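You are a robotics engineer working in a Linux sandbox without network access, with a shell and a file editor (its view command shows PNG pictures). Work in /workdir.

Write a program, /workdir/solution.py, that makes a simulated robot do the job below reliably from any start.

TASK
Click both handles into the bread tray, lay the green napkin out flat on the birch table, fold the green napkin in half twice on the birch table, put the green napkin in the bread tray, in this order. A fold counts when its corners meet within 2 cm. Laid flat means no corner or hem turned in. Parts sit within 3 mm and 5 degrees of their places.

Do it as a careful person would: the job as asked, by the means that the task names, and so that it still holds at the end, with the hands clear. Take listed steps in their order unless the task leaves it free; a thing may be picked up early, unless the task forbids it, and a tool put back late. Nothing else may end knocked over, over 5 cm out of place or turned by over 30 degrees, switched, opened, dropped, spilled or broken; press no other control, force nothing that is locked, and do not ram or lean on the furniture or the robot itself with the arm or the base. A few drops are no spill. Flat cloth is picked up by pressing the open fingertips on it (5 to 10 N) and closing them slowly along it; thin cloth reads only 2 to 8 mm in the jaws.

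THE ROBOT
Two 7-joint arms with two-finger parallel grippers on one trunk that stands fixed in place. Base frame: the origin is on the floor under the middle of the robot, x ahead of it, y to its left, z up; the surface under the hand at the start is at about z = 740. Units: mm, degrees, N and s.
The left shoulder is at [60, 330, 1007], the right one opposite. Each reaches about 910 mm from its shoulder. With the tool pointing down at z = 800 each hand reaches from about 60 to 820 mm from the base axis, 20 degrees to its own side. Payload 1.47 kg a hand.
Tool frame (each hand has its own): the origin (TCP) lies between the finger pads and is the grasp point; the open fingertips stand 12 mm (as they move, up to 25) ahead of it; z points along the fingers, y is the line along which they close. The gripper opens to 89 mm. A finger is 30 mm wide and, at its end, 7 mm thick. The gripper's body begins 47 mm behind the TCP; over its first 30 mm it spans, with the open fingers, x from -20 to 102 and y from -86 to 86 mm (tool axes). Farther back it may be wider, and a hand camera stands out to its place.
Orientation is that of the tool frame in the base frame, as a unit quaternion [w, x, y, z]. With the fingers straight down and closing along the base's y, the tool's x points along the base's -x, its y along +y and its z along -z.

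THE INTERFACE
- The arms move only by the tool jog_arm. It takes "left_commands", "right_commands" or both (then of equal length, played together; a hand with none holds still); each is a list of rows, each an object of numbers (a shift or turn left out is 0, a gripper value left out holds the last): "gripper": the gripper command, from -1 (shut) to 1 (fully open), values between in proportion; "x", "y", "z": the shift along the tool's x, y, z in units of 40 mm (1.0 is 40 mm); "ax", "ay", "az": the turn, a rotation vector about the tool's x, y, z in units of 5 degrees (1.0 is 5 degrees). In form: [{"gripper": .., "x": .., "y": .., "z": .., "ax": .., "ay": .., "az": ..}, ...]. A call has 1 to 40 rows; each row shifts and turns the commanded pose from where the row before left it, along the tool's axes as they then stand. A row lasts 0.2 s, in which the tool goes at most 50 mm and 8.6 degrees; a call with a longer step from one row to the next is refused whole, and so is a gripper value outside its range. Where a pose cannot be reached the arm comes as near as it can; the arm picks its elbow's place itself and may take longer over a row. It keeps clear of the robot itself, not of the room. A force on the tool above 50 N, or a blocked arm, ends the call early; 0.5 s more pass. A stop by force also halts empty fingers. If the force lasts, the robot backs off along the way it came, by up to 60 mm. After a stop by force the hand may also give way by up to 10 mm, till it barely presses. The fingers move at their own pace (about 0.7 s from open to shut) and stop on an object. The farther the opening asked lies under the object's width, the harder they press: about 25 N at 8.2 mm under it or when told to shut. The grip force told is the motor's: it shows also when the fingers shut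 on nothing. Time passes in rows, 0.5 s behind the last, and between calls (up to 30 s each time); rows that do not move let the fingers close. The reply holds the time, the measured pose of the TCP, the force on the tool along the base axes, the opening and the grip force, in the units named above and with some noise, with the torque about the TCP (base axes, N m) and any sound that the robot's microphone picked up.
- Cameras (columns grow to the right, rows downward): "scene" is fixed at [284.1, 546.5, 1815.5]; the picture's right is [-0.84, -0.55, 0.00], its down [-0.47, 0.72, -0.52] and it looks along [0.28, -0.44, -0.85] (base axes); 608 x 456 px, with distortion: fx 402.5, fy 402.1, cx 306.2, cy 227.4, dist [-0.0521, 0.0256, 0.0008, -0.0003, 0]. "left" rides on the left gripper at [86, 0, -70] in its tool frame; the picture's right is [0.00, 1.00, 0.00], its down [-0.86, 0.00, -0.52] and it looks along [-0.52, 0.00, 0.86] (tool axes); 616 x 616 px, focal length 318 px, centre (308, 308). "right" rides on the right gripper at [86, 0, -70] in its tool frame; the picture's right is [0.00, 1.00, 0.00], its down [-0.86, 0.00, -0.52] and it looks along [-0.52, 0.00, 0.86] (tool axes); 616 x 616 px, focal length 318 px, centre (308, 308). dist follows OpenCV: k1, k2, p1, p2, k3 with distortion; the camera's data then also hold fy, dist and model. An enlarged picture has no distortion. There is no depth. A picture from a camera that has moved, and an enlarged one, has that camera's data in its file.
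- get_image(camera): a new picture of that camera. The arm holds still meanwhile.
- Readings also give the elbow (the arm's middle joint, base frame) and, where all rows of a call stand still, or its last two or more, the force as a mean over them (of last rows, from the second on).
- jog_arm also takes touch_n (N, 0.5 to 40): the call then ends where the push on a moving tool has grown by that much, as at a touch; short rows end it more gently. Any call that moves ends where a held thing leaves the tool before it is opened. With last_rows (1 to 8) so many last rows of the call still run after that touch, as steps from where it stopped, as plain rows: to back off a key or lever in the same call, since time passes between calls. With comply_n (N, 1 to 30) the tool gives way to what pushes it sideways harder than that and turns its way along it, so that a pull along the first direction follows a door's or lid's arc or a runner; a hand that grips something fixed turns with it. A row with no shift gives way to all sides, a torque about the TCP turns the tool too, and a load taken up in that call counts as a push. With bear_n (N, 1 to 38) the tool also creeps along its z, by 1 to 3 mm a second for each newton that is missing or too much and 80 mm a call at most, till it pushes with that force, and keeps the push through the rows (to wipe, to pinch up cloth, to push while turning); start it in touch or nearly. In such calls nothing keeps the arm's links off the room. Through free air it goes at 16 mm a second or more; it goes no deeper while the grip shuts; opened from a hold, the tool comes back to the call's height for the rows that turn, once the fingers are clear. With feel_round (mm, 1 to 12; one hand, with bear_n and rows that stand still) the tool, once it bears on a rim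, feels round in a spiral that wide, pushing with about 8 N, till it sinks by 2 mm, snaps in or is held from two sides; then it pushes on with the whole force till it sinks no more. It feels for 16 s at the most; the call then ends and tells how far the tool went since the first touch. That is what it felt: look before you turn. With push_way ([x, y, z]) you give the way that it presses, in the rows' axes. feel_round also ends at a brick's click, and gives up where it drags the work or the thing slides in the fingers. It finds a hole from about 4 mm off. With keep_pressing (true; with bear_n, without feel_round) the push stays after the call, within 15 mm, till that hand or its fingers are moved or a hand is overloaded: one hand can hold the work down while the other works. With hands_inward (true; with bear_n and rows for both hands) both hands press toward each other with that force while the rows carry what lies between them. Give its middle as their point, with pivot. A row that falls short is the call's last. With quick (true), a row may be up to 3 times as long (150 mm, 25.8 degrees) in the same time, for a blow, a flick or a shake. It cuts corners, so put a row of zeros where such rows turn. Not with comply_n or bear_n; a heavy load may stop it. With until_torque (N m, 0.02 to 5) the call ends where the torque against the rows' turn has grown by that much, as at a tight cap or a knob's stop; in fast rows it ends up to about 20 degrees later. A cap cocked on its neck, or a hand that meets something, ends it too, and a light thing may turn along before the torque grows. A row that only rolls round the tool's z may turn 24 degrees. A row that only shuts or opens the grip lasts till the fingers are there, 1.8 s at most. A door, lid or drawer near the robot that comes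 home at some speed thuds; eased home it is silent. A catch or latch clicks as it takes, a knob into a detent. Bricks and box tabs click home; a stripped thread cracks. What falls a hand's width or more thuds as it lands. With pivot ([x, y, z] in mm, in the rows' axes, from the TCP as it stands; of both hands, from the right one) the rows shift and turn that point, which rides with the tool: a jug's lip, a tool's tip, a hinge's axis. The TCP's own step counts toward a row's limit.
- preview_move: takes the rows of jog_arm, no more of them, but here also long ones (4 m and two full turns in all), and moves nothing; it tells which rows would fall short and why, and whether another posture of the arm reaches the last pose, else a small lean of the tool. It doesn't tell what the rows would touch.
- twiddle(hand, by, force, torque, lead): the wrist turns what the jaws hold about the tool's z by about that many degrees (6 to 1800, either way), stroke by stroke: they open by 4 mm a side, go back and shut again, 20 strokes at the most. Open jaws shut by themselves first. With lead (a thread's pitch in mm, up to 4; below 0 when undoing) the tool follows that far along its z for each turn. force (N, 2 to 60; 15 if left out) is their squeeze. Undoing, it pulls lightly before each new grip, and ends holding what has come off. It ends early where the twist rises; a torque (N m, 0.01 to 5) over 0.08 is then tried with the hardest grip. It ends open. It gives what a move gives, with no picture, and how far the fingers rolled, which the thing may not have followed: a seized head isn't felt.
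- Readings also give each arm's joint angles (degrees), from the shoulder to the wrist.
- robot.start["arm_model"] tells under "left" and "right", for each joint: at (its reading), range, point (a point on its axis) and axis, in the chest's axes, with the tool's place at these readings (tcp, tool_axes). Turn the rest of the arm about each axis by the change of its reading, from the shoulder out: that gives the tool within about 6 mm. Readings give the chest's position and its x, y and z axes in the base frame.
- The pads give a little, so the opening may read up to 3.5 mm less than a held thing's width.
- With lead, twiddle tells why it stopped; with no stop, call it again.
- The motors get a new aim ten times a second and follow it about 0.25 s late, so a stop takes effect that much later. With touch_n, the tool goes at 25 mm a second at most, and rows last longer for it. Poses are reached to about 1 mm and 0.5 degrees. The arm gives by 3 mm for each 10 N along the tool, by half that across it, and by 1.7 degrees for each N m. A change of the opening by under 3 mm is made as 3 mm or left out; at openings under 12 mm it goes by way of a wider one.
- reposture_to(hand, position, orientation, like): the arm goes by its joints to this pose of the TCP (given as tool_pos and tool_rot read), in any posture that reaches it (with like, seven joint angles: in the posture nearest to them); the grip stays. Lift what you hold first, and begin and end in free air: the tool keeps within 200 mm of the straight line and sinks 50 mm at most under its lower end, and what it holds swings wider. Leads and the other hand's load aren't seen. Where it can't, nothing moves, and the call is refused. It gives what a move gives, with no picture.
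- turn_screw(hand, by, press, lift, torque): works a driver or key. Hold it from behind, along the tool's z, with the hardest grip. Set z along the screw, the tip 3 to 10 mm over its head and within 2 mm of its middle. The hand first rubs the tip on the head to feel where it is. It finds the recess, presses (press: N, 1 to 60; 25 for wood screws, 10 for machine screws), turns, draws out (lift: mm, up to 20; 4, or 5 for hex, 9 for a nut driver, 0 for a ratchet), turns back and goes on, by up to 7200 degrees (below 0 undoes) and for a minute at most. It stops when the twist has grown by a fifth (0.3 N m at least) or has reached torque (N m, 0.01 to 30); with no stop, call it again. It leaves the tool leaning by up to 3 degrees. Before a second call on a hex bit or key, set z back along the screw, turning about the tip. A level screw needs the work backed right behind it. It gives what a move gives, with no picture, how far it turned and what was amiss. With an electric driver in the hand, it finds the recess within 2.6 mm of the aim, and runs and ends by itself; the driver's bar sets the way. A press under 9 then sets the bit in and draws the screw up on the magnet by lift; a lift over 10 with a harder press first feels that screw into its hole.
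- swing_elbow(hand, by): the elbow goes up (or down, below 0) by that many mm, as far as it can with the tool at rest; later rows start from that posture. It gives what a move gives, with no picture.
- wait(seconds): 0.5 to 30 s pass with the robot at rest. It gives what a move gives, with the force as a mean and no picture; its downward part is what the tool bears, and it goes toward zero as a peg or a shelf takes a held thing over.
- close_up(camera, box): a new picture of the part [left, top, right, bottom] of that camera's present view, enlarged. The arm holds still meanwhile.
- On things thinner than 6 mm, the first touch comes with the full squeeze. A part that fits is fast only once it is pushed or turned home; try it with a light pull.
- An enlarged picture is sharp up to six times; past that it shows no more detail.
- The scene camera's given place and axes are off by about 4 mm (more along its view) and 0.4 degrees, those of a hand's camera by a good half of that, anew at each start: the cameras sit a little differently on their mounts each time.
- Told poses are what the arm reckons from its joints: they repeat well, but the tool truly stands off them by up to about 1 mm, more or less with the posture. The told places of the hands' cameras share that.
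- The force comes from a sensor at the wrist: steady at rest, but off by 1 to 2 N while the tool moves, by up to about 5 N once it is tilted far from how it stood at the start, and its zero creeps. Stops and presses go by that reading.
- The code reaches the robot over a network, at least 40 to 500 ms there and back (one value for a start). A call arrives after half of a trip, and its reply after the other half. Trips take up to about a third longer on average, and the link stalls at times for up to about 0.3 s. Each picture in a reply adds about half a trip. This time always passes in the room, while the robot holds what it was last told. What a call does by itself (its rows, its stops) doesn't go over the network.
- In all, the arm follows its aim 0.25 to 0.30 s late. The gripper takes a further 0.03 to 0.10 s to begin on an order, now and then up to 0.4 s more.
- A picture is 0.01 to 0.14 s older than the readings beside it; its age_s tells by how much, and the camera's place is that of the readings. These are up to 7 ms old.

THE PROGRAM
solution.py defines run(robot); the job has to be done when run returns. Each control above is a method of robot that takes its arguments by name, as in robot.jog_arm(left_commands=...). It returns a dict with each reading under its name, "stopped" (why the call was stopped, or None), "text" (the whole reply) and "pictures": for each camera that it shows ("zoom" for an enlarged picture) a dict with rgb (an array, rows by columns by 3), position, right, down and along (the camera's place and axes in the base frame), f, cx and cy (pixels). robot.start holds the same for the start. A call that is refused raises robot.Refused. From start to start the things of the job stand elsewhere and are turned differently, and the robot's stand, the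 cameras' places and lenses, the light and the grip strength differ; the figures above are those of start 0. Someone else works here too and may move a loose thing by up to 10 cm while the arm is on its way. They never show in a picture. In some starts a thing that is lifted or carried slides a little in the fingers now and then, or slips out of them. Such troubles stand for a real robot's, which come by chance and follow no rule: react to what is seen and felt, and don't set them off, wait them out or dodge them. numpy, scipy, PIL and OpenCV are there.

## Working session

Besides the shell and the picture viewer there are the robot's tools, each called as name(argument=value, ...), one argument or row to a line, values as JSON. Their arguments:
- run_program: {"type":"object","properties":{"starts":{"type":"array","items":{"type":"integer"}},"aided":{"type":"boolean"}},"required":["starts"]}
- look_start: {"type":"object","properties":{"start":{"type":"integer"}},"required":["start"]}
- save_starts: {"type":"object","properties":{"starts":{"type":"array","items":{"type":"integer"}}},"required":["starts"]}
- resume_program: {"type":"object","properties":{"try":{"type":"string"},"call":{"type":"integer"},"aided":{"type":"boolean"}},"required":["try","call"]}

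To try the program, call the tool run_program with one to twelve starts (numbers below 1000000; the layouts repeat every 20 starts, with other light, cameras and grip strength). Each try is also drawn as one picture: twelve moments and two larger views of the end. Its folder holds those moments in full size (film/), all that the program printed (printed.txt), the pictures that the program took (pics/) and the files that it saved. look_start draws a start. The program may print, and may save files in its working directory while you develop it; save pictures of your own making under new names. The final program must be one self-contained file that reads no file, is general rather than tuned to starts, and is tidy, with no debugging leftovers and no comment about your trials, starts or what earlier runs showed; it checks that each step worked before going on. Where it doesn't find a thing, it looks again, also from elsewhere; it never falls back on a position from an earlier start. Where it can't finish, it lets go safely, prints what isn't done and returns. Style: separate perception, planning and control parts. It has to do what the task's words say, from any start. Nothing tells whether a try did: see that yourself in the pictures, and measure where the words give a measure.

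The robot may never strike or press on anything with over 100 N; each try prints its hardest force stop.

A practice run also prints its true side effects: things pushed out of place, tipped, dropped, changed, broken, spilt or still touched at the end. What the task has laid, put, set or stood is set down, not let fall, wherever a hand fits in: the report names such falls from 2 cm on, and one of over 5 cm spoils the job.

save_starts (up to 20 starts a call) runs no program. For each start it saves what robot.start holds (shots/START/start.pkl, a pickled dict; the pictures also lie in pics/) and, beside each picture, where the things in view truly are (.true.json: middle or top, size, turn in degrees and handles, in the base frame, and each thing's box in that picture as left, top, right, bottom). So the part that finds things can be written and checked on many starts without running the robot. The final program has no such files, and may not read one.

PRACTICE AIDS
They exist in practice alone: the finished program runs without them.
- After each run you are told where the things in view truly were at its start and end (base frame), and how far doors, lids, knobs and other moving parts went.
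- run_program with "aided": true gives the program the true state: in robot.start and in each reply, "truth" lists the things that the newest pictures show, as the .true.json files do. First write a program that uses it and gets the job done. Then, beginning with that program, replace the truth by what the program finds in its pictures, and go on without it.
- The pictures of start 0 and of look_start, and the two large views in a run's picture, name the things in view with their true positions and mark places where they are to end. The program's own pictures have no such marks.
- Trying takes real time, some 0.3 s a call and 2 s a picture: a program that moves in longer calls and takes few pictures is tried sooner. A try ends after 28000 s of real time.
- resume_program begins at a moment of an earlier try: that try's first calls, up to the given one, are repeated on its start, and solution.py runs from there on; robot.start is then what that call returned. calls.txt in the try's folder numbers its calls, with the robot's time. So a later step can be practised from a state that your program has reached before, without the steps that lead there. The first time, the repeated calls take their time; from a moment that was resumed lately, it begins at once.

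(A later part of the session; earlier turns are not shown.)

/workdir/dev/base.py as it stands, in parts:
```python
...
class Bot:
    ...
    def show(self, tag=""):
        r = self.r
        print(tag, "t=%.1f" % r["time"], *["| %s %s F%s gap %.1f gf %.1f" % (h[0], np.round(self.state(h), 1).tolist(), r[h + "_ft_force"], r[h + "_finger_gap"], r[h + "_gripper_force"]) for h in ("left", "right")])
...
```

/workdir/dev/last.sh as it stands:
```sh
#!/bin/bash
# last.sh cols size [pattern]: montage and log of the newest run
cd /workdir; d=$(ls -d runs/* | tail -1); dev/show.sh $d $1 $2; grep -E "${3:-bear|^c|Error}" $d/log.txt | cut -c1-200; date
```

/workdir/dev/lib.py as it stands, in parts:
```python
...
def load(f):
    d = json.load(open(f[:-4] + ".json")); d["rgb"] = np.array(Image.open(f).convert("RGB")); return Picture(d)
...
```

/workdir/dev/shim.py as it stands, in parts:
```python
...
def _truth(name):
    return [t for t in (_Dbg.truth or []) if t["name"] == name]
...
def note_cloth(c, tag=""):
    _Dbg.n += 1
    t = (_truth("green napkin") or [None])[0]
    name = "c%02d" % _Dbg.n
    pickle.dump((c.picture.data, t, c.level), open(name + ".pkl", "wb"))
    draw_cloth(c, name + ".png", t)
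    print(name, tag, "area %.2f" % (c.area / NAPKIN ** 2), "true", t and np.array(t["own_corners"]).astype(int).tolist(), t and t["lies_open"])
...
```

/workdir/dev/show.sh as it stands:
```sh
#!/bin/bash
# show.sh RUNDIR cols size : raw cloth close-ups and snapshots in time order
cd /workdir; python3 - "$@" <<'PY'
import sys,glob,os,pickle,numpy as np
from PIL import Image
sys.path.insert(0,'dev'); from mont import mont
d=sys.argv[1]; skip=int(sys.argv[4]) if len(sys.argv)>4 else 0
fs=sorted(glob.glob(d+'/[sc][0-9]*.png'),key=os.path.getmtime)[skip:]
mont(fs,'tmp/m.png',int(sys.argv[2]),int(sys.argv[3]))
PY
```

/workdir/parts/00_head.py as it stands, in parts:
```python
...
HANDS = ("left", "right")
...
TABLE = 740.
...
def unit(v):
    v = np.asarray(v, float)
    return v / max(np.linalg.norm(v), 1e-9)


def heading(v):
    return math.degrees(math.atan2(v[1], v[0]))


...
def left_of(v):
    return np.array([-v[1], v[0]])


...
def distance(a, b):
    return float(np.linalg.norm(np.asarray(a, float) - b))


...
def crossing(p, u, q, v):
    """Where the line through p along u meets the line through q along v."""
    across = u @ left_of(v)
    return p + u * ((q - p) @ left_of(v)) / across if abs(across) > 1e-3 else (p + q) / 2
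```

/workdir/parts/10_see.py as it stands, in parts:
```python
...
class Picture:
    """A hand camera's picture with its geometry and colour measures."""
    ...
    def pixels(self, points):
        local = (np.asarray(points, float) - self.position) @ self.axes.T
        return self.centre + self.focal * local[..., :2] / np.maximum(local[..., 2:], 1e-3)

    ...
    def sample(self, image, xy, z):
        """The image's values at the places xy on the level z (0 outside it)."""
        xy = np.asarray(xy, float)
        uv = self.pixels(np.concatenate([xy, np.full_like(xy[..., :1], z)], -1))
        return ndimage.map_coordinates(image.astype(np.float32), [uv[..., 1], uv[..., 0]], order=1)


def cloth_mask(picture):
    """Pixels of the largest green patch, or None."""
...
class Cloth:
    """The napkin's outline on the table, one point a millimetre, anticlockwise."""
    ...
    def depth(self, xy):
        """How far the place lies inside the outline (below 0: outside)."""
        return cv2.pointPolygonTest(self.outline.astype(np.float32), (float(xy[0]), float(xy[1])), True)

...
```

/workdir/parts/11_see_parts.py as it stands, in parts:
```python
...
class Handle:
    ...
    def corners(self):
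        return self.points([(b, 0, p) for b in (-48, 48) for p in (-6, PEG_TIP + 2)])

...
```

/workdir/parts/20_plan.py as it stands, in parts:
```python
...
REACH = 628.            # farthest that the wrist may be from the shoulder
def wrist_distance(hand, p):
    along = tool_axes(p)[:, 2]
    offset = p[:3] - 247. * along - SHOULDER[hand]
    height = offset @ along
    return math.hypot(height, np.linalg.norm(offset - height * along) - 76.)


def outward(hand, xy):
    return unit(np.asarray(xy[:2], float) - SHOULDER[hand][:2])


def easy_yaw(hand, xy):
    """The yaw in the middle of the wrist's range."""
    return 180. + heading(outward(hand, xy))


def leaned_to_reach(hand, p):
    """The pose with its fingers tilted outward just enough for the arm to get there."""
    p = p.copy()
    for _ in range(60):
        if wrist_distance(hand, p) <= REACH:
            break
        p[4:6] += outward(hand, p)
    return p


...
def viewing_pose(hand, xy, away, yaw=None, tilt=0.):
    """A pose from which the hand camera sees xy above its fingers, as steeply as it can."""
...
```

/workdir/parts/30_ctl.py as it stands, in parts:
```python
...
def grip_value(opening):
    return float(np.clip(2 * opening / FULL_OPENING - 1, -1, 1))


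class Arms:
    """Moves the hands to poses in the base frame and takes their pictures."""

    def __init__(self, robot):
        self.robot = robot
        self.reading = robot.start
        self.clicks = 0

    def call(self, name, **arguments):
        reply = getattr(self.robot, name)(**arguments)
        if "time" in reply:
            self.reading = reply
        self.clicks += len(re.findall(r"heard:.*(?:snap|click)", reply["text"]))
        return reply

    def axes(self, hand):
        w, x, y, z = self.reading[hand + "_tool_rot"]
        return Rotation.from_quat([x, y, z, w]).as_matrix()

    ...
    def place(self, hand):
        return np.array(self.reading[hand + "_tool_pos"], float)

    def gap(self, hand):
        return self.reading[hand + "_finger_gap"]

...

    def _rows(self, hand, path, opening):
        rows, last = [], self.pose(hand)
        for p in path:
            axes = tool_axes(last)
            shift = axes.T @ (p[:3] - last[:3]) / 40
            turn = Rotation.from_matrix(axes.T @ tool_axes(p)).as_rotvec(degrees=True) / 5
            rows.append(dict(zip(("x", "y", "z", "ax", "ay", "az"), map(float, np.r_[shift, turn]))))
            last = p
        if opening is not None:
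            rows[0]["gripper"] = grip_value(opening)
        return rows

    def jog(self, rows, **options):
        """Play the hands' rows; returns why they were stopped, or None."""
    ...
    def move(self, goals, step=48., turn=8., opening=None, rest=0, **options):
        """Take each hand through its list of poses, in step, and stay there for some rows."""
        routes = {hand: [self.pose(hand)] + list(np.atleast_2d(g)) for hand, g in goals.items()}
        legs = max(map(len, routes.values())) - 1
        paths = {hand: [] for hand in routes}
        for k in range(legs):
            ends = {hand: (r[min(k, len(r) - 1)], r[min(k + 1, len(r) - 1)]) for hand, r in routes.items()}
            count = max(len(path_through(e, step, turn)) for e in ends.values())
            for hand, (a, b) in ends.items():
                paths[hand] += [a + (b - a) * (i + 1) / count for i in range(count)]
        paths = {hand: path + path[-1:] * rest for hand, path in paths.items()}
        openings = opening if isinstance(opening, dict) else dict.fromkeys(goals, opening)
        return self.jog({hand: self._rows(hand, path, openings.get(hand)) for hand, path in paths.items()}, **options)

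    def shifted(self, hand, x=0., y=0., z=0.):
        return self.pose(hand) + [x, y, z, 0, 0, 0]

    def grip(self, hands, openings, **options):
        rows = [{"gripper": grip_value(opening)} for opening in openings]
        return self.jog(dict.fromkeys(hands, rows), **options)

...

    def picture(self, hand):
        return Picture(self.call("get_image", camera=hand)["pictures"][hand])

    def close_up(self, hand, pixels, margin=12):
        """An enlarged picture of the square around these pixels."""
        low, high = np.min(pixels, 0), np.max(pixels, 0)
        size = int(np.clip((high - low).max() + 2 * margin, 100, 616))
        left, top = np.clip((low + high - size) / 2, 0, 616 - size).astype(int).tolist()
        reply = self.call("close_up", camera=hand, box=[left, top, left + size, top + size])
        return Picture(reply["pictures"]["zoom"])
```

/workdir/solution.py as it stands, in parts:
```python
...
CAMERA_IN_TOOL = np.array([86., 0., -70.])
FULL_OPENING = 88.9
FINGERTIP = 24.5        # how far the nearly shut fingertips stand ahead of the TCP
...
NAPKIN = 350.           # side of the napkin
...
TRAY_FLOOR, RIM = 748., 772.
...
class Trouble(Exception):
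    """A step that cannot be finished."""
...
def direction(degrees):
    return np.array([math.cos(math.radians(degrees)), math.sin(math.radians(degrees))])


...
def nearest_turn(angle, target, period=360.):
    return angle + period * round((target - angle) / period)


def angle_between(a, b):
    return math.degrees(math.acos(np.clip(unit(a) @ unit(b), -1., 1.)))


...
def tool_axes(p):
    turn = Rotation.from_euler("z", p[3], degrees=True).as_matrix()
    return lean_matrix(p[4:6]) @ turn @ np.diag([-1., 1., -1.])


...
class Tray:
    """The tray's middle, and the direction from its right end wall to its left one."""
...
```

View /workdir/tmp/m.png

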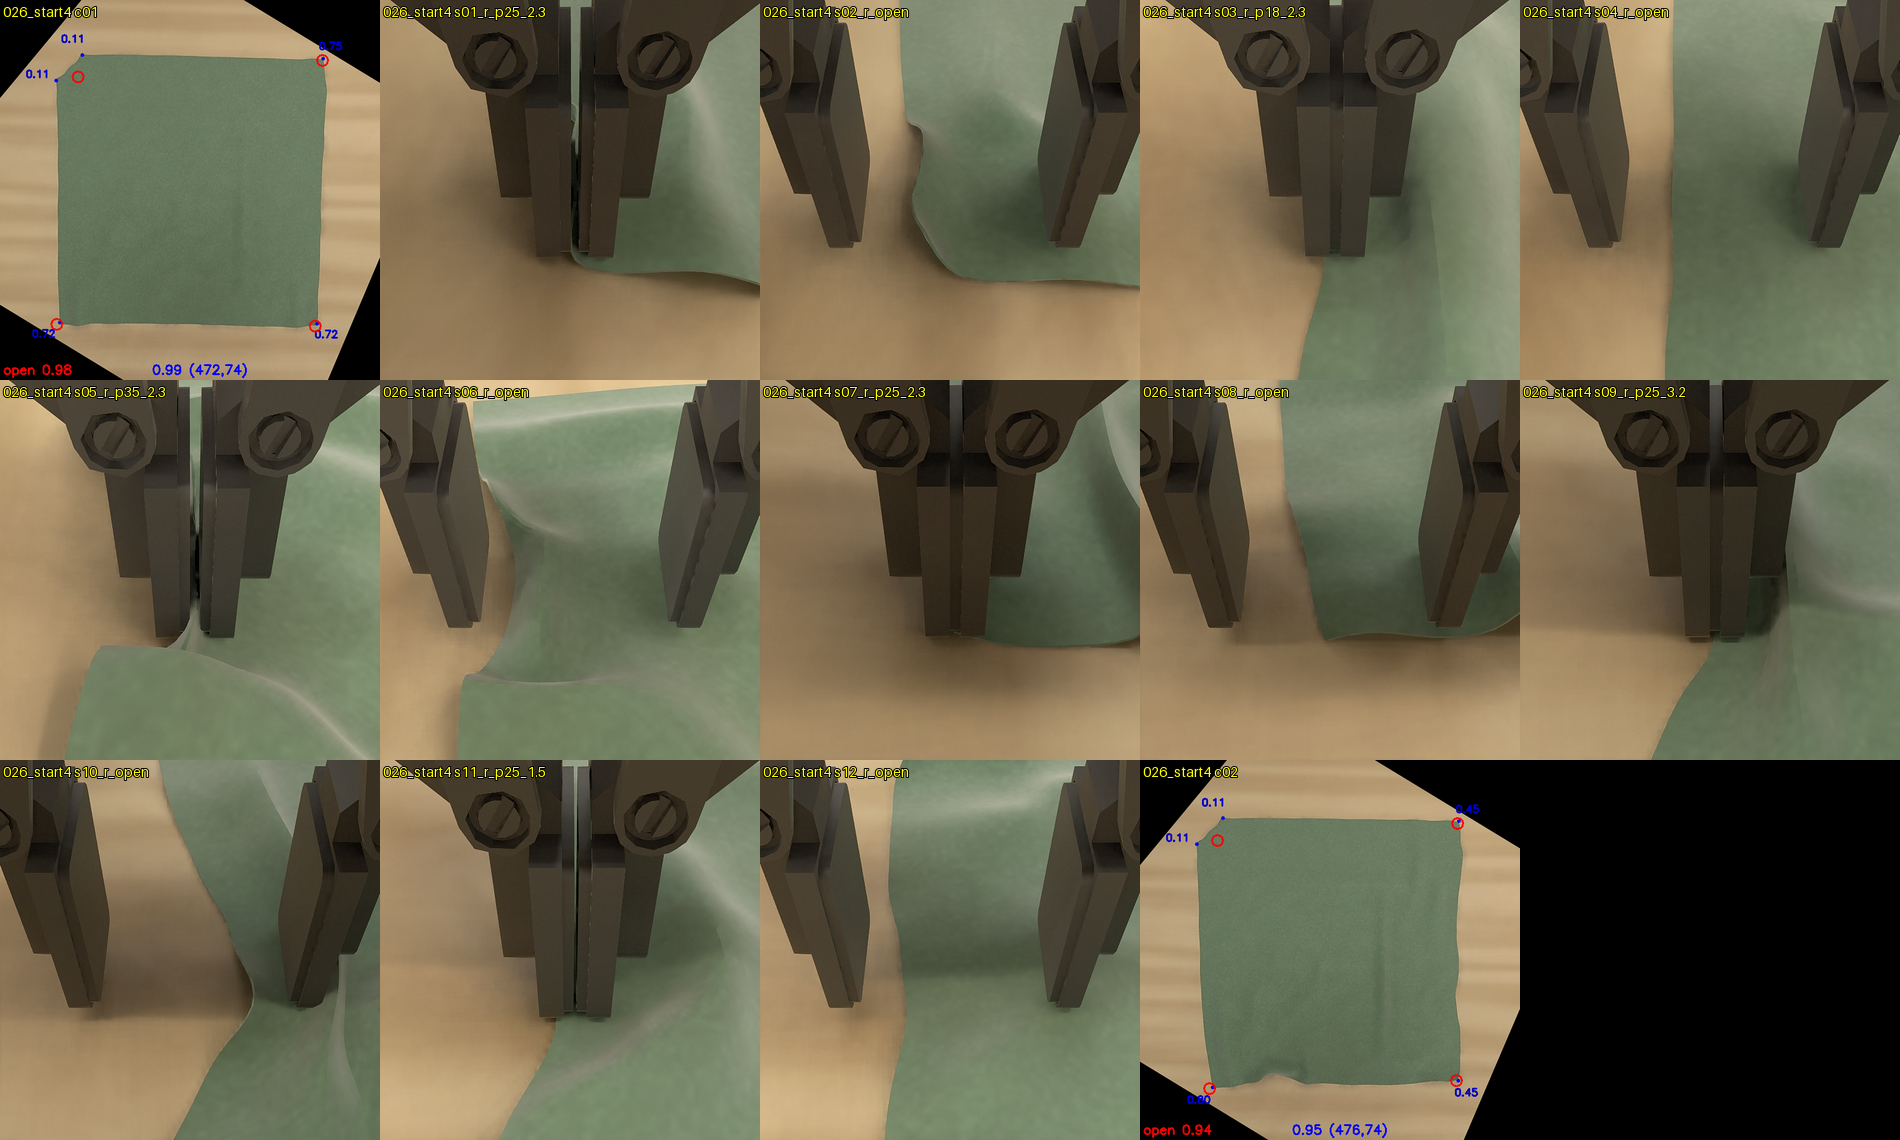

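```bash
cd /workdir; cat > parts/12_see_cloth.py <<'EOF'
class Quad:
    """The four straight sides that fit the cloth's outline best.

    Its corners run anticlockwise: near right, far right, far left, near left."""

    def __init__(self, cloth):
        box = cv2.boxPoints(cv2.minAreaRect(cloth.outline.astype(np.float32))).astype(float)
        box = np.array(sorted(box, key=lambda corner: heading(corner - box.mean(0))))
        if heading(box[0] - box.mean(0)) > -90:
            box = np.roll(box, 1, 0)
        lines, self.waves = [], []
        for a, b in zip(box, np.roll(box, -1, 0)):
            along = unit(b - a)
            local = (cloth.outline - a) @ np.c_[along, left_of(along)] / distance(a, b)
            beside = (abs(local[:, 0] - .5) < .36) & ((cloth.outline - box.mean(0)) @ left_of(along) < 0)
            points = cloth.outline[beside] if beside.sum() > 10 else np.array([a, b])
            fit = cv2.fitLine(points.astype(np.float32), cv2.DIST_HUBER, 0, .01, .01).ravel().astype(float)
            lines.append((fit[2:], fit[:2]))
            self.waves.append(float(np.abs((points - fit[2:]) @ left_of(fit[:2])).max()))
        self.corners = np.array([crossing(*lines[k - 1], *lines[k]) for k in range(4)])
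        self.sides = np.linalg.norm(np.roll(self.corners, -1, 0) - self.corners, axis=1)
        self.gaps = np.array([-cloth.depth(corner) for corner in self.corners])
        self.middle = self.corners.mean(0)

    def hems(self, k):
        """Directions from a corner to the next one and to the one before."""
        return unit(self.corners[(k + 1) % 4] - self.corners[k]), unit(self.corners[k - 1] - self.corners[k])

    def misfit(self, depth, width):
        """How far the outline is from a clean rectangle of this size."""
        return max(np.abs(self.sides - [depth, width, depth, width]).max(), max(self.waves), self.gaps.max())


def edge_offset(picture, mask, tip, along, inward, stretch, reach=22.):
    """How far inward of its expected line the cloth's edge runs beside a corner, or None."""
    across = np.arange(-reach, reach + 6, .5)
    xy = tip + np.arange(*stretch, 2.)[:, None, None] * along + across[:, None] * inward
    inside = picture.sample(mask, xy, TABLE + 2) > .5
    usable = inside.any(1) & ~inside[:, 0]
    return float(np.median(across[inside.argmax(1)][usable])) if usable.mean() > .6 else None


def corner_near(picture, tip, along, inward):
    """The square corner of the cloth near an expected one, or None; along and inward are its hems."""
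    mask = cloth_mask(picture)
    for _ in range(2):
        if mask is None:
            return None
        offsets = [edge_offset(picture, mask, tip, along, inward, (8, 38)),
                   edge_offset(picture, mask, tip, inward, along, (14, 44))]
        if None in offsets:
            return None
        tip = tip + offsets[0] * inward + offsets[1] * along
    return tip


def finger_offset(picture, tcp, axes):
    """How far to the tool's side the picture shows the fingers, against where they are."""
    offsets = np.arange(-70., 70.1, .25)
    shifts = []
    for ahead in (4., 7., 10.):
        uv = picture.pixels(tcp + np.c_[np.full_like(offsets, 15.), offsets, np.full_like(offsets, ahead)] @ axes.T)
        light = np.log(ndimage.map_coordinates(picture.brightness, uv[:, ::-1].T, order=1))
        steps = np.gradient(ndimage.gaussian_filter1d(light, 1.))
        mirrored = np.correlate(steps, -steps[::-1], "same")
        shifts.append(offsets[np.argmax(mirrored * (abs(offsets) < 12))] / 2)
    return float(np.median(shifts))


EOF
cat > tmp/t.py <<'EOF'
exec(open('dev/lib.py').read())
np.set_printoptions(precision=1,suppress=True,linewidth=200)
import pickle
for s in range(20):
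    st=pickle.load(open(f'shots/{s}/start.pkl','rb')); out=[]
    for h in HANDS:
        w,x,y,z=st[h+'_tool_rot']; A=Rotation.from_quat([x,y,z,w]).as_matrix()
        p=Picture(st['pictures'][h]); t=np.array(st[h+'_tool_pos'])
        out.append((finger_offset(p,t,A), (A.T@(p.position-t)).round(1).tolist()))
    print(s,out)
    if s>5: break
for f in ['026_start4/c01','026_start4/c02','024_start4/c01','014_start4/c01','008_start8/c03','008_start5/c06']:
    d,t,l=pickle.load(open('runs/'+f+'.pkl','rb')); p=Picture(d); q=Quad(Cloth(p,cloth_mask(p)))
    print(f,q.corners.tolist() and q.corners.ravel(),q.sides,q.gaps,np.array(q.waves))
EOF
python3 tmp/t.py
```

```text
0 [(-0.25, [84.7, 0.4, -70.3]), (-1.875, [85.7, 0.1, -70.1])]
1 [(-0.125, [85.0, 0.8, -70.3]), (1.25, [85.8, 0.2, -69.9])]
2 [(-0.875, [85.9, 0.6, -70.1]), (-0.25, [85.9, -0.4, -69.7])]
3 [(0.875, [86.4, 0.6, -70.5]), (-0.625, [85.9, -0.5, -69.5])]
4 [(0.0, [86.5, -0.7, -70.4]), (-1.75, [85.3, -0.7, -70.0])]
5 [(-1.5, [85.5, 0.6, -70.2]), (-2.0, [86.1, -0.1, -69.9])]
6 [(0.375, [85.1, -0.4, -70.8]), (0.0, [85.8, 0.5, -69.9])]
026_start4/c01 [ 292.6  -92.1  644.1 -104.9  653.6  249.1  300.6  248. ] [351.7 354.1 353.1 340.2] [ 3.5  4.8 24.9  2.2] [1.6 1.8 1.4 1.9]
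026_start4/c02 [298.3 -90.9 647.2 -95.3 651.3 252.2 305.4 240.1] [348.9 347.5 346.1 331.1] [ 7.7  4.1 25.8  9. ] [ 4.8  1.1  4.1 10. ]
024_start4/c01 [ 405.  -168.3  577.5 -139.   573.3   28.5  392.1   16.4] [175.  167.5 181.5 185.2] [9.  0.6 1.  0.7] [4.5 1.  1.1 2.5]
014_start4/c01 [ 408.  -148.6  586.6 -143.6  582.9  209.9  407.4  209.6] [178.7 353.4 175.5 358.2] [6.2 7.7 1.  0.8] [1.6 3.1 2.2 2.6]
008_start8/c03 [ 350.2 -100.9  658.2 -104.2  677.6  243.6  355.5  253.8] [308.  348.3 322.2 354.8] [3.1 2.8 1.5 2.6] [1.  1.4 1.  2.8]
008_start5/c06 [ 405.6 -125.1  695.3  -81.8  662.1  204.9  358.   180.7] [292.8 288.6 305.  309.5] [12.9  2.3  0.2 17.5] [ 8.2 15.4 19.2  7.9]
```

```bash
cd /workdir; cat > parts/21_plan_cloth.py <<'EOF'
WORK = np.array([460., 80.])    # where the middle of the flat napkin belongs
FLAP = 28.                      # how much of an edge is turned up between the pads
INSET = 13.                     # from a side hem to the middle of the fingers


def finger_reach(opening):
    """How far the fingertips stand ahead of the TCP."""
    return float(np.interp(opening, [5, 20, 40, 60, 75, 89], [24.1, 24.7, 23.6, 20.6, 16.6, 11.8]))


@dataclass
class Pinch:
    """One fingertip stays on the cloth at the anchor while the other slides up to it."""
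    anchor: np.ndarray
    out: np.ndarray         # from the anchor toward the sliding finger
    width: float
    near_yaw: float
    tilt: float = 0.        # brings the sliding finger down beside a stack of layers

    @property
    def yaw(self):
        return nearest_turn(heading(self.out) + 90, self.near_yaw, 180)

    def pose(self, opening, level=TABLE + 2):
        p = pose(self.anchor, level, self.yaw, -self.tilt * self.out)
        axes = tool_axes(p)
        p[:3] += axes[:, 1] * np.sign(axes[:2, 1] @ self.out) * opening / 2 - axes[:, 2] * finger_reach(opening)
        return p

    def suits(self, hand):
        p = self.pose(self.width)
        return wrist_distance(hand, p) < REACH + 14 and abs(p[3] - easy_yaw(hand, p)) < 160 and p[0] > 215


def hem_pinch(tip, hem, side, near_yaw):
    """Gathers a pleat along one hem of a corner and leaves the tip itself flat."""
    inward = left_of(hem) * np.sign(left_of(hem) @ side)
    return Pinch(tip + 50 * hem + 3 * inward, -hem, 35., near_yaw)


def edge_pinch(tip, hem, side, hand, tilt):
    """Turns up an edge of any number of layers beside a corner, with the camera outside."""
    yaw = nearest_turn(heading(hem), easy_yaw(hand, tip))
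    return Pinch(tip + INSET * hem + FLAP * side, -side, FLAP + 7, yaw, tilt)


def abreast(middle, z, spacing, yaws, lean=None):
    """Poses of both hands side by side, each leaning as its reach asks."""
    return {hand: leaned_to_reach(hand, pose(np.add(middle, [0, side * spacing / 2]), z, yaws[hand]), lean)
            for hand, side in zip(HANDS, (1, -1))}


def by_hand(legs):
    return {hand: [leg[hand] for leg in legs] for hand in HANDS}


@dataclass
class Pair:
    """Two corners at the ends of one hem, one for each hand."""
    pinches: dict
    length: float
    turn: float             # brings the hem abreast of the robot
    body: float             # 1 if the cloth then lies beyond the hem, else -1
    score: float


def pair_on(first, second, score):
    """The pair on the hem that runs anticlockwise between two corners, or None if out of reach."""
    hem = second.tip - first.tip
    body = 1. if hem @ direction(65) < 0 else -1.
    ends = [(first.tip, first.ahead, first.back), (second.tip, second.back, second.ahead)]
    ends = dict(zip(HANDS, ends if body > 0 else ends[::-1]))
    turn = nearest_turn(90 - heading(-body * hem), 0)
    pinches = {hand: hem_pinch(*ends[hand], 180 - turn) for hand in HANDS}
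    if not all(pinch.suits(hand) for hand, pinch in pinches.items()):
        return None
    return Pair(pinches, float(np.linalg.norm(hem)), turn, body, score - abs(turn) / 900)


def best_pair(cloth):
    """The two neighbouring corners that look most like bare ones, or None."""
    pairs = []
    for first in cloth.corners:
        for second in cloth.corners:
            hem, run = second.tip - first.tip, (second.index - first.index) % len(cloth.outline)
            if (250 < np.linalg.norm(hem) < NAPKIN + 15 and run < NAPKIN + 35
                    and max(angle_between(first.ahead, hem), angle_between(second.back, -hem)) < 35):
                pairs.append(pair_on(first, second, min(first.clean, second.clean)
                                     + .3 * max(first.clean, second.clean) + np.linalg.norm(hem) / 2000))
    return max(filter(None, pairs), key=lambda pair: pair.score, default=None)


def corner_pinch(hand, corner, toward=None):
    """A pinch along the hem that leads toward a place, else along the straighter one; None if out of reach."""
    hems = [(corner.ahead, corner.back), (corner.back, corner.ahead)]
    if toward is None and corner.run_back > corner.run_ahead:
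        hems.reverse()
    if toward is not None and (corner.back - corner.ahead) @ (toward - corner.tip) > 0:
        hems.reverse()
    pinch = hem_pinch(corner.tip, *hems[0], easy_yaw(hand, corner.tip))
    if corner.clean < .3:
        pinch = Pinch(corner.tip + 42 * corner.inward, -corner.inward, 38., pinch.near_yaw)
    return pinch if pinch.suits(hand) else None


def fold_poses(start, end, share):
    """The hand's pose at a share of its way over a fold: up at 45 degrees, and down again."""
    length = distance(start[:2], end[:2])
    rise = min(share, 1 - share) * length + 8 * math.sin(math.pi * share)
    return np.r_[start[:2] + share * (end[:2] - start[:2]), end[2] + rise, start[3] + share * (end[3] - start[3]), 0, 0]


EOF
python3 - <<'EOF'
s=open('parts/20_plan.py').read()
s=s.replace('''def leaned_to_reach(hand, p):
    """The pose with its fingers tilted outward just enough for the arm to get there."""
    p = p.copy()
    for _ in range(60):
        if wrist_distance(hand, p) <= REACH:
            break
        p[4:6] += outward(hand, p)
    return p''','''def leaned_to_reach(hand, p, way=None):
    """The pose with its fingers tilted outward, or a given way, just enough for the arm to get there."""
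    p = p.copy()
    for _ in range(50):
        if wrist_distance(hand, p) <= REACH + 10:
            break
        p[4:6] += outward(hand, p) if way is None else way
    return p''')
open('parts/20_plan.py','w').write(s)
s=open('parts/30_ctl.py').read()
s=s.replace('''        self.clicks = 0

''','''        self.clicks = 0
        self.camera_offsets = {hand: [] for hand in HANDS}

''')
s=s.replace('''    def _rows(self, hand, path, opening):
        rows, last = [], self.pose(hand)
        for p in path:
            axes = tool_axes(last)
            shift = axes.T @ (p[:3] - last[:3]) / 40
            turn = Rotation.from_matrix(axes.T @ tool_axes(p)).as_rotvec(degrees=True) / 5
            rows.append(dict(zip(("x", "y", "z", "ax", "ay", "az"), map(float, np.r_[shift, turn]))))
            last = p
        if opening is not None:
            rows[0]["gripper"] = grip_value(opening)
        return rows

''','')
s=s.replace('''class Arms:''','''def rows_along(path, openings=()):
    """The rows that lead from the first pose through the others, the first of them with these openings."""
    rows = []
    for last, p in zip(path[:-1], path[1:]):
        axes = tool_axes(last)
        shift = axes.T @ (p[:3] - last[:3]) / 40
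        turn = Rotation.from_matrix(axes.T @ tool_axes(p)).as_rotvec(degrees=True) / 5
        rows.append(dict(zip(("x", "y", "z", "ax", "ay", "az"), map(float, np.r_[shift, turn]))))
    for row, opening in zip(rows, openings):
        if opening is not None:
            row["gripper"] = grip_value(opening)
    return rows


class Arms:''')
s=s.replace('''        paths = {hand: [] for hand in routes}''','''        paths = {hand: route[:1] for hand, route in routes.items()}''')
s=s.replace('''        paths = {hand: path + path[-1:] * rest for hand, path in paths.items()}
''','')
s=s.replace('''        return self.jog({hand: self._rows(hand, path, openings.get(hand)) for hand, path in paths.items()}, **options)''','''        return self.jog({hand: rows_along(path + path[-1:] * rest, [openings.get(hand)])
                         for hand, path in paths.items()}, **options)''')
s=s.replace('''    def picture(self, hand):
        return Picture(self.call("get_image", camera=hand)["pictures"][hand])
''','''    def _trued(self, hand, picture):
        """The picture with its camera's place set right by where the fingers show."""
        picture.position -= np.median(self.camera_offsets[hand]) * self.axes(hand)[:, 1]
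        return picture

    def picture(self, hand):
        picture = Picture(self.call("get_image", camera=hand)["pictures"][hand])
        self.camera_offsets[hand].append(finger_offset(picture, self.place(hand), self.axes(hand)))
        return self._trued(hand, picture)
''')
s=s.replace('''        return Picture(reply["pictures"]["zoom"])

''','''        return self._trued(hand, Picture(reply["pictures"]["zoom"]))

''')
open('parts/30_ctl.py','w').write(s)
EOF
cat > parts/31_ctl_cloth.py <<'EOF'
class ClothHands:
    """Pinches cloth up from a surface and lets it go again."""

    def __init__(self, arms):
        self.arms = arms
        self.sliding_side = {}      # the side of each tool on which the finger slid

    def holds(self, hands=HANDS):
        return all(.8 < self.arms.gap(hand) < 14 for hand in hands)

    def hover(self, pinches, height):
        goals = {hand: leaned_to_reach(hand, pinch.pose(pinch.width, TABLE + height)) for hand, pinch in pinches.items()}
        over = {hand: np.r_[p[:2], max(p[2], min(self.arms.pose(hand)[2], 900)), p[3:]] for hand, p in goals.items()}
        self.arms.move({hand: [leaned_to_reach(hand, over[hand]), p] for hand, p in goals.items()},
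                       opening={hand: pinch.width for hand, pinch in pinches.items()}, rest=1)

    def _slide(self, pinches, openings, **options):
        rows = {hand: rows_along([pinch.pose(opening) for opening in openings[hand]], openings[hand][1:])
                for hand, pinch in pinches.items()}
        return self.arms.jog({hand: [{}] * (6 if options else 0) + r + [{}] for hand, r in rows.items()}, **options)

    def pinch(self, pinches):
        """Press the open fingertips down and close them; tells whether each hand has cloth."""
        arms = self.arms
        if any(distance(arms.place(hand), pinch.pose(pinch.width)[:3]) > 90 for hand, pinch in pinches.items()):
            self.hover(pinches, 50)
        goals = {hand: pinch.pose(pinch.width, TABLE + 5) for hand, pinch in pinches.items()}
        arms.move({hand: [p + [0, 0, 20, 0, 0, 0], p] for hand, p in goals.items()}, step=16, rest=1)
        if any(distance(arms.place(hand)[:2], p[:2]) > 6 for hand, p in goals.items()):
            return False
        self._slide(pinches, {hand: np.linspace(pinch.width, 0, 7) for hand, pinch in pinches.items()}, bear_n=7)
        for hand, pinch in pinches.items():
            self.sliding_side[hand] = np.sign(arms.axes(hand)[:2, 1] @ pinch.out)
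        arms.move({hand: arms.shifted(hand, z=8) for hand in pinches}, opening=0, rest=2)
        return self.holds(pinches)

    def let_go(self, hands=HANDS, opening=36):
        self.arms.grip(hands, [opening / 3, opening])
        self.rise(hands)

    def rise(self, hands=HANDS, by=90):
        self.arms.move({hand: leaned_to_reach(hand, self.arms.shifted(hand, z=by)) for hand in hands})

    def smooth_out(self, hands=HANDS):
        """Let go on the table, and stroke each pleat flat with the finger that gathered it."""
        arms, strokes = self.arms, {}
        for hand in hands:
            out = unit(arms.axes(hand)[:2, 1] * self.sliding_side[hand])
            strokes[hand] = Pinch(arms.place(hand)[:2], out, 60., arms.pose(hand)[3])
        arms.jog({hand: [{}] * 7 for hand in hands}, bear_n=5)
        self._slide(strokes, dict.fromkeys(hands, [3., 9.]))
        self._slide(strokes, dict.fromkeys(hands, np.linspace(9, 60, 9)), bear_n=6)
        self.rise(hands)

    def lay_flaps(self, way, level):
        """Let go of upright flaps and press them over in this direction."""
        arms = self.arms
        feet = {hand: Pinch(arms.place(hand)[:2], way, 30., arms.pose(hand)[3]) for hand in HANDS}
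        self._slide(feet, dict.fromkeys(HANDS, [3., 12., 21., 30.]))

        def at(*stops):
            return {hand: [pose(foot.anchor + ahead * way, level + FINGERTIP + up, foot.yaw) for ahead, up in stops]
                    for hand, foot in feet.items()}

        arms.move(at((15, 40)), step=20)
        arms.move(at((-12, 38), (-12, 20)), step=10, opening=4)
        arms.move(at((-3, 13), (3, 3)), step=6)
        arms.jog({hand: [{}] * 9 for hand in HANDS}, bear_n=5)
        self.rise()


EOF
sed -i '/^# -* the job$/,$d' parts/30_ctl.py
cat > parts/39_job.py <<'EOF'
# ----------------------------------------------------------------- the job

PARK = {"right": pose([380, -330], 1020, 190), "left": pose([380, 380], 1020, 170)}
EOF
sed -i '/^PARK = /d' parts/40_handles.py
cat > parts/50_napkin.py <<'EOF'
NAPKIN_VIEWS = [(520., 270.), (460., 60.), (650., 380.), (380., 400.), (680., 60.), (480., -150.)]
FOLDS = [({"right": (0, 3), "left": (1, 2)}, .3), ({"right": (0, 1), "left": (3, 2)}, 2.3)]


class NapkinJob:
    """Spreads the napkin out, folds it twice and lays it in the tray."""

    def __init__(self, arms):
        self.arms = arms
        self.hands = ClothHands(arms)
        self.last_seen = np.array(NAPKIN_VIEWS[0])

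    def view(self, hand, xy, away, others=None):
        """The cloth as one hand's camera sees it from over a place, or None."""
        self.arms.move({hand: viewing_pose(hand, xy, away), **(others or {})}, opening={hand: FULL_OPENING})
        mask = cloth_mask(self.arms.picture(hand))
        if mask is None:
            return None
        picture = self.arms.close_up(hand, np.argwhere(mask)[:, ::-1])
        mask = cloth_mask(picture)
        return None if mask is None else Cloth(picture, mask)

    def survey(self, away=540.):
        """The whole napkin as it lies on the table."""
        for xy in [self.last_seen, *NAPKIN_VIEWS]:
            for _ in range(3):
                cloth = self.view("left", xy, away, {"right": PARK["right"]})
                if cloth is None or cloth.area < 4000:
                    break
                if distance(cloth.middle, xy) < 60:
                    self.last_seen = cloth.middle
                    return cloth
                xy = cloth.middle
        raise Trouble("the napkin is nowhere to be seen")

    def flatten(self):
        for _ in range(12):
            cloth = self.survey()
            quad = Quad(cloth)
            if self.is_flat(quad):
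                return quad
            pair = best_pair(cloth)
            if pair and (pair.score > .6 or cloth.area > .66 * NAPKIN ** 2):
                self.relay(pair)
            else:
                self.shake_out(cloth)
        raise Trouble("the napkin does not come to lie flat")

    def is_flat(self, quad):
        skew = nearest_turn(heading(quad.corners[1] - quad.corners[0]), 0)
        return quad.misfit(NAPKIN + 2, NAPKIN + 2) < 9 and abs(skew) < 10 and distance(quad.middle, WORK) < 25

    def relay(self, pair):
        if not self.hands.pinch(pair.pinches):
            return self.hands.let_go()
        self.spread(pair.turn, pair.body, pair.length > NAPKIN - 25)

    def spread(self, turn, body, bare):
        """Hang the napkin up by the held hem, pull that taut and lay the napkin down."""
        arms = self.arms
        spacing = distance(arms.place("left")[:2], arms.place("right")[:2])
        yaws = {hand: nearest_turn(180, arms.pose(hand)[3] + turn, 180) for hand in HANDS}
        start, end = WORK[0] + body * 220, WORK[0] - body * (NAPKIN / 2 - 3)

        def at(*stops):
            return by_hand([abreast([x, WORK[1]], z, spacing, yaws) for x, z in stops])

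        clear = {hand: leaned_to_reach(hand, arms.shifted(hand, z=70)) for hand in HANDS}
        spacing -= 0 if bare else 10
        arms.move({hand: [clear[hand], p] for hand, (p,) in at((WORK[0], 1145)).items()}, step=40)
        if not bare:
            spacing = NAPKIN
            taut = arms.move(at((WORK[0], 1145)), step=5, touch_n=2.)
            spacing = distance(arms.place("left")[:2], arms.place("right")[:2]) - (7 if taut else 0)
        arms.move(at((start, 1138)), step=30, rest=3)
        arms.move(at((start - body * 28, 1085), (end + body * 85, 803), (end, 772)), step=32)
        self.last_seen = WORK
        self.hands.smooth_out() if bare and self.hands.holds() else self.hands.let_go()

    def shake_out(self, cloth):
        """Hang the napkin up by one corner, trail it out and find a corner next to that one."""
        arms, hands = self.arms, self.hands
        corners = sorted(cloth.corners, key=lambda corner: -corner.clean - distance(corner.tip, cloth.middle) / 500)
        hand, pinch = next(((hand, pinch) for corner in corners for hand in HANDS
                            if (pinch := corner_pinch(hand, corner))), (None, None))
        if pinch is None:
            raise Trouble("the napkin lies out of reach")
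        if not hands.pinch({hand: pinch}):
            return hands.let_go([hand])
        if hand == "right":
            return self.set_down(hand, np.array([WORK[0], 200.]))
        for yaw in (180, 270, 90):
            self.trail(yaw)
            held = arms.place("left")[:2]
            wedge = self.view("right", [430, 130], 500) if hands.holds(["left"]) else None
            if wedge is None or np.linalg.norm(wedge.outline - held, axis=1).max() < NAPKIN - 5:
                break
            sides = [(corner.clean + abs(corner.tip[0] - held[0]) / 400, corner.clean, corner_pinch("right", corner, held))
                     for corner in wedge.corners if 240 < distance(corner.tip, held) < NAPKIN + 8]
            _, clean, pinch = max((side for side in sides if side[2]), key=lambda side: side[0], default=(0, 0, None))
            if pinch and (clean > .5 or yaw == 90):
                if hands.pinch({"right": pinch}):
                    return self.spread(0., 1. if pinch.anchor[0] < wedge.middle[0] else -1., False)
                hands.let_go(["right"])
            arms.move({"right": PARK["right"]})
        arms.move({"left": pose([430, 330], 775, arms.pose("left")[3]), "right": PARK["right"]}, step=30)
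        hands.let_go(["left"])
        self.last_seen = np.array([430., 150.])

    def trail(self, yaw):
        """Let the napkin hang from the left hand, and draw it out along the table."""
        arms = self.arms
        legs = [pose([430, y], z, yaw) for y, z in ((60, 1245), (-100, 1245), (-20, 1215), (170, 1020), (340, 860), (400, 850))]
        legs = [leaned_to_reach("left", p) for p in [arms.shifted("left", z=80), *legs]]
        arms.move({"left": legs[:3]}, rest=3)
        arms.move({"left": legs[3:]}, step=36)

    def set_down(self, hand, xy):
        yaw = self.arms.pose(hand)[3]
        self.arms.move({hand: [leaned_to_reach(hand, p) for p in (self.arms.shifted(hand, z=150), pose(xy, 920, yaw), pose(xy, 780, yaw))]})
        self.hands.let_go([hand])
        self.last_seen = xy

    def take_edge(self, quad, corners, tilt):
        """Pinch up one edge of the flat or folded napkin at its two corners; gives the pinches, or None."""
        hems = {hand: (unit(quad.corners[corners[other][0]] - quad.corners[corners[hand][0]]),
                       unit(quad.corners[corners[hand][1]] - quad.corners[corners[hand][0]]))
                for hand, other in (HANDS, HANDS[::-1])}
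        tips = {hand: quad.corners[corners[hand][0]] for hand in HANDS}
        for extra_tilt in (0., -1., 1.):
            self.hands.hover({hand: edge_pinch(tips[hand], *hems[hand], hand, 0.) for hand in HANDS}, 45)
            tips = {hand: corner_near(self.arms.picture(hand), tips[hand], *hems[hand]) for hand in HANDS}
            if any(tip is None for tip in tips.values()):
                self.hands.rise()
                return None
            pinches = {hand: edge_pinch(tips[hand], *hems[hand], hand, tilt + extra_tilt) for hand in HANDS}
            if self.hands.pinch(pinches):
                return pinches
            self.hands.lay_flaps(-hems["left"][1], TABLE + 2)
        return None

    def fold(self, quad, corners, tilt):
        """Carry one edge over to the opposite one."""
        arms = self.arms
        if self.take_edge(quad, corners, tilt) is None:
            return
        starts = {hand: arms.pose(hand) for hand in HANDS}
        targets = {hand: quad.corners[corners[hand][1]] for hand in HANDS}

        def ends():
            hem = unit(targets["right"] - targets["left"])
            way = left_of(hem) * np.sign(left_of(hem) @ (targets["left"] - quad.middle))
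            left = targets["left"] + INSET * hem - FLAP * way
            places = {"left": left, "right": left + hem * (distance(starts["left"][:2], starts["right"][:2]) - 1)}
            yaws = {hand: nearest_turn(heading(hem), starts[hand][3], 180) for hand in HANDS}
            return {hand: pose(places[hand], TABLE + FINGERTIP + 7, yaws[hand]) for hand in HANDS}, hem, way

        goals, hem, way = ends()
        arms.move({hand: [fold_poses(starts[hand], goals[hand], share) for share in (.1, .47, .53, .86)]
                   for hand in HANDS}, step=28, rest=1)
        for hand, side in zip(HANDS, (1, -1)):
            seen = corner_near(arms.picture(hand), targets[hand], side * hem, -way)
            targets[hand] = targets[hand] if seen is None else seen
        goals, hem, way = ends()
        arms.move(goals, step=12, rest=1)
        self.hands.lay_flaps(way, TABLE + 3)
        self.last_seen = (quad.middle + (targets["left"] + targets["right"]) / 2) / 2

    def carry(self, quad, tray):
        """Hang the folded napkin up by its last fold and lay it in the tray."""
        arms = self.arms
        if self.take_edge(quad, FOLDS[1][0], 2.) is None:
            return
        places = [arms.place(hand)[:2] for hand in HANDS]
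        middle, spacing, yaws = np.mean(places, 0), distance(*places) - 1, {"left": 270, "right": 90}

        def at(origin, *stops):
            return by_hand([abreast(origin + [x, 0], z, spacing, yaws, [0, -1]) for x, z in stops])

        arms.move(at(middle, (60, 835), (115, 920), (60, 1005)), step=25)
        goal = tray.middle + [0, 15]
        arms.move(at(np.array([goal[0], tray.middle[1] + 250]), (40, 1005)), step=32)
        arms.move(at(goal, (70, 1005), (105, 965)), step=28, rest=3)
        arms.move(at(goal, (105, 935), (70, 900), (-25, 812), (-60, 783)), step=20, rest=1)
        self.hands.lay_flaps(np.array([-1., 0.]), TRAY_FLOOR + 4)


EOF
cat > dev/e19.py <<'EOF'
def run(robot):
    arms = Arms(robot); job = NapkinJob(arms); job.last_seen = np.array([470., 75.])
    quad = Quad(job.survey())
    job.fold(quad, *FOLDS[0])
    quad = Quad(job.survey(480))
    job.fold(quad, *FOLDS[1])
    quad = Quad(job.survey(380))
    job.carry(quad, Tray(np.array([387., -450.]), np.array([0., 1.])))
    arms.move({"left": PARK["left"]})
    job.view("right", [387, -450], 380)
EOF
cat > dev/shim2.py <<'EOF'
_snaps = [0]
def snap(arms, hand, size=110, tag="", point=None):
    R = arms.axes(hand); pos = arms.place(hand) + R @ CAMERA_IN_TOOL
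    point = arms.place(hand) + 20 * R[:, 2] if point is None else point
    loc = np.array([R[:, 1], R @ [-.856, 0, -.517], R @ [-.517, 0, .856]]) @ (point - pos)
    u = 308 + 318 * loc[:2] / loc[2]; s = int(np.clip(318 * size / loc[2], 40, 616))
    l, t = np.clip(u - s / 2, 0, 616 - s).astype(int).tolist()
    im = arms.call("close_up", camera=hand, box=[l, t, l + s, t + s])["pictures"]["zoom"]["rgb"]
    _snaps[0] += 1
    im = (255 * (np.asarray(im) / 255.) ** .7).astype(np.uint8)
    cv2.imwrite("s%02d_%s_%s.png" % (_snaps[0], hand[0], tag), im[::-1, ::-1, ::-1])
def _wrap(cls, name, before=None, after=None):
    f = getattr(cls, name)
    def g(self, *a, **k):
        if before: before(self, *a, **k)
        r = f(self, *a, **k)
        if after: after(self, r, *a, **k)
        return r
    setattr(cls, name, g)
def _true():
    t = (_truth("green napkin") or [None])[0]
    return t and np.array(t["own_corners"]).astype(int).tolist()
def _viewed(job, c, *a, **k):
    if c is None: return
    note_cloth(c, a[0])
    q = Quad(c); print("q  t=%d" % job.arms.reading["time"], q.corners.round().astype(int).tolist(), "sides", q.sides.round(), "gaps", q.gaps.round(), "waves", np.round(q.waves))
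_wrap(NapkinJob, "view", after=_viewed)
for _n in ("relay", "spread", "shake_out", "trail", "fold", "carry", "take_edge"):
    _wrap(NapkinJob, _n, before=lambda self, *a, _n=_n, **k: print("> " + _n, *[np.round(x, 1) for x in a if isinstance(x, (int, float))], *[("pair", round(x.score, 2), round(x.length), round(x.turn), x.body) for x in a if isinstance(x, Pair)]))
_wrap(ClothHands, "pinch", after=lambda self, r, P: print("> pinched", r, {h[0]: (p.anchor.round().tolist(), round(heading(p.out)), self.arms.gap(h)) for h, p in P.items()}))
_corner_near = corner_near
def corner_near(picture, tip, *a):
    r = _corner_near(picture, tip, *a); print("> corner", tip.round(1), "->", None if r is None else r.round(1), "true", _true()); return r
SNAPS = False
def _both(tag):
    return lambda self, *a, **k: [snap(self.arms, h, 110, tag) for h in HANDS] if SNAPS else None
_wrap(ClothHands, "lay_flaps", before=_both("down"), after=_both("laid"))
EOF
echo 'SNAPS = True' > dev/snaps.py
cat > dev/mk.sh <<'EOF'
#!/bin/bash
# mk.sh FILES... : parts + files + shims (+ $EXTRA)
cd /workdir; cat parts/[0-5]*.py "$@" dev/shim.py dev/shim2.py $EXTRA > solution.py; python3 -c "import ast;ast.parse(open('solution.py').read());import solution"; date
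EOF
EXTRA=dev/snaps.py dev/mk.sh dev/e19.py
```

```text
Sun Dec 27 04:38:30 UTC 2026
```

resume_program(
  try="011_start4",
  call=47,
  aided=true,
)

```text
start 4: the program ran to its end; ended at 227 s after 73 calls; force stops 0; side effects: none; picture: runs/027_start4/film.png
truly, at the start (base frame, mm): bread tray middle [387.0, -450.0, 756.0], turned -91.0 degrees; brass handle middle [566.0, -495.0, 779.0], turned -180.0 degrees; brass handle middle [566.0, -375.0, 779.0], turned -180.0 degrees; green napkin middle [505.0, 253.0, 759.0], its own corners [[422.0, 191.0, 741.0], [448.0, 275.0, 740.0], [449.0, 277.0, 776.0], [655.0, 212.0, 741.0]], 26% lying open; birch table top [596.0, -380.0, 740.0], turned -90.0 degrees; bread tray top [387.0, -450.0, 748.0], turned -91.0 degrees; handle block middle [566.0, -435.0, 753.0], turned -90.0 degrees
truly, at the end (base frame, mm): bread tray middle [387.0, -450.0, 756.0], turned -91.0 degrees; brass handle middle [566.0, -495.0, 779.0], turned -180.0 degrees; brass handle middle [566.0, -375.0, 779.0], turned -180.0 degrees; green napkin middle [392.0, -442.0, 753.0], its own corners [[478.0, -359.0, 753.0], [488.0, -373.0, 750.0], [488.0, -367.0, 750.0], [424.0, -384.0, 749.0]], 25% lying open; birch table top [596.0, -380.0, 740.0], turned -90.0 degrees; bread tray top [387.0, -450.0, 748.0], turned -91.0 degrees; handle block middle [566.0, -435.0, 753.0], turned -90.0 degrees
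real 467 s;
```

```bash
cd /workdir; dev/last.sh 6 320 "^[cq>]|Error|stopped"
```

```text
c01 left area 0.99 true [[643, -100, 741], [295, -89, 746], [296, 250, 741], [622, 222, 741]] 0.98
q  t=99 [[294, -91], [645, -103], [654, 250], [301, 250]] sides [351. 354. 353. 340.] gaps [ 4.  5. 25.  2.] waves [2. 2. 2. 2.]
> fold 0.3
> take_edge 0.3
> corner [ 645.  -103.1] -> [ 643.5 -102. ] true [[643, -100, 741], [295, -89, 746], [296, 250, 741], [622, 222, 741]]
> corner [293.8 -90.8] -> [295.3 -89.9] true [[643, -100, 741], [295, -89, 746], [296, 250, 741], [622, 222, 741]]
> pinched True {'l': ([631.0, -74.0], -92, 2.0), 'r': ([309.0, -62.0], -91, 2.0)}
> corner [654.4 250.4] -> [652.  249.4] true [[651, 180, 790], [319, 181, 814], [297, 249, 741], [623, 221, 741]]
> corner [301.1 249.6] -> [300.1 248.1] true [[651, 180, 790], [319, 181, 814], [297, 249, 741], [623, 221, 741]]
c02 left area 0.51 true [[651, 237, 755], [310, 248, 742], [298, 252, 742], [624, 224, 741]] 0.51
q  t=139 [[300, 74], [655, 77], [654, 253], [300, 250]] sides [355. 175. 353. 176.] gaps [ 3.  2. 13.  0.] waves [1. 2. 2. 2.]
> fold 2.3
> take_edge 2.3
> corner [300.4 250.1] -> [296.4 251.6] true [[651, 237, 755], [310, 248, 742], [298, 252, 742], [624, 224, 741]]
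> corner [300.1  73.9] -> [298.1  76.4] true [[651, 237, 755], [310, 248, 742], [298, 252, 742], [624, 224, 741]]
> pinched True {'l': ([324.0, 239.0], -180, 1.7), 'r': ([326.0, 90.0], -179, 6.1)}
> corner [653.7 252.5] -> [647.8 245.5] true [[648, 239, 753], [585, 246, 801], [505, 104, 750], [621, 222, 741]]
> corner [654.9  77.2] -> [650.9  75.7] true [[648, 239, 753], [584, 246, 801], [505, 104, 750], [621, 222, 741]]
c03 left area 0.26 true [[649, 247, 746], [647, 242, 746], [516, 109, 748], [622, 224, 741]] 0.26
q  t=177 [[484, 62], [661, 75], [650, 256], [473, 244]] sides [177. 182. 177. 182.] gaps [4. 6. 8. 4.] waves [1. 1. 6. 1.]
> carry
> take_edge 2.0
> corner [473.2 243.9] -> [475.1 245.5] true [[649, 247, 746], [647, 242, 746], [516, 109, 748], [622, 224, 741]]
> corner [484.2  62. ] -> [483.3  68. ] true [[649, 247, 746], [647, 242, 746], [516, 109, 748], [622, 224, 741]]
> pinched True {'l': ([504.0, 234.0], -176, 4.9), 'r': ([510.0, 83.0], -176, 2.3)}
c04 right area 0.27 true [[478, -359, 753], [488, -373, 750], [488, -367, 750], [424, -384, 749]] 0.25
q  t=225 [[306, -527], [479, -543], [491, -355], [292, -353]] sides [174. 189. 198. 175.] gaps [ 4.  4. 12.  5.] waves [1. 2. 1. 5.]
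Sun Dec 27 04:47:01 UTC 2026
```

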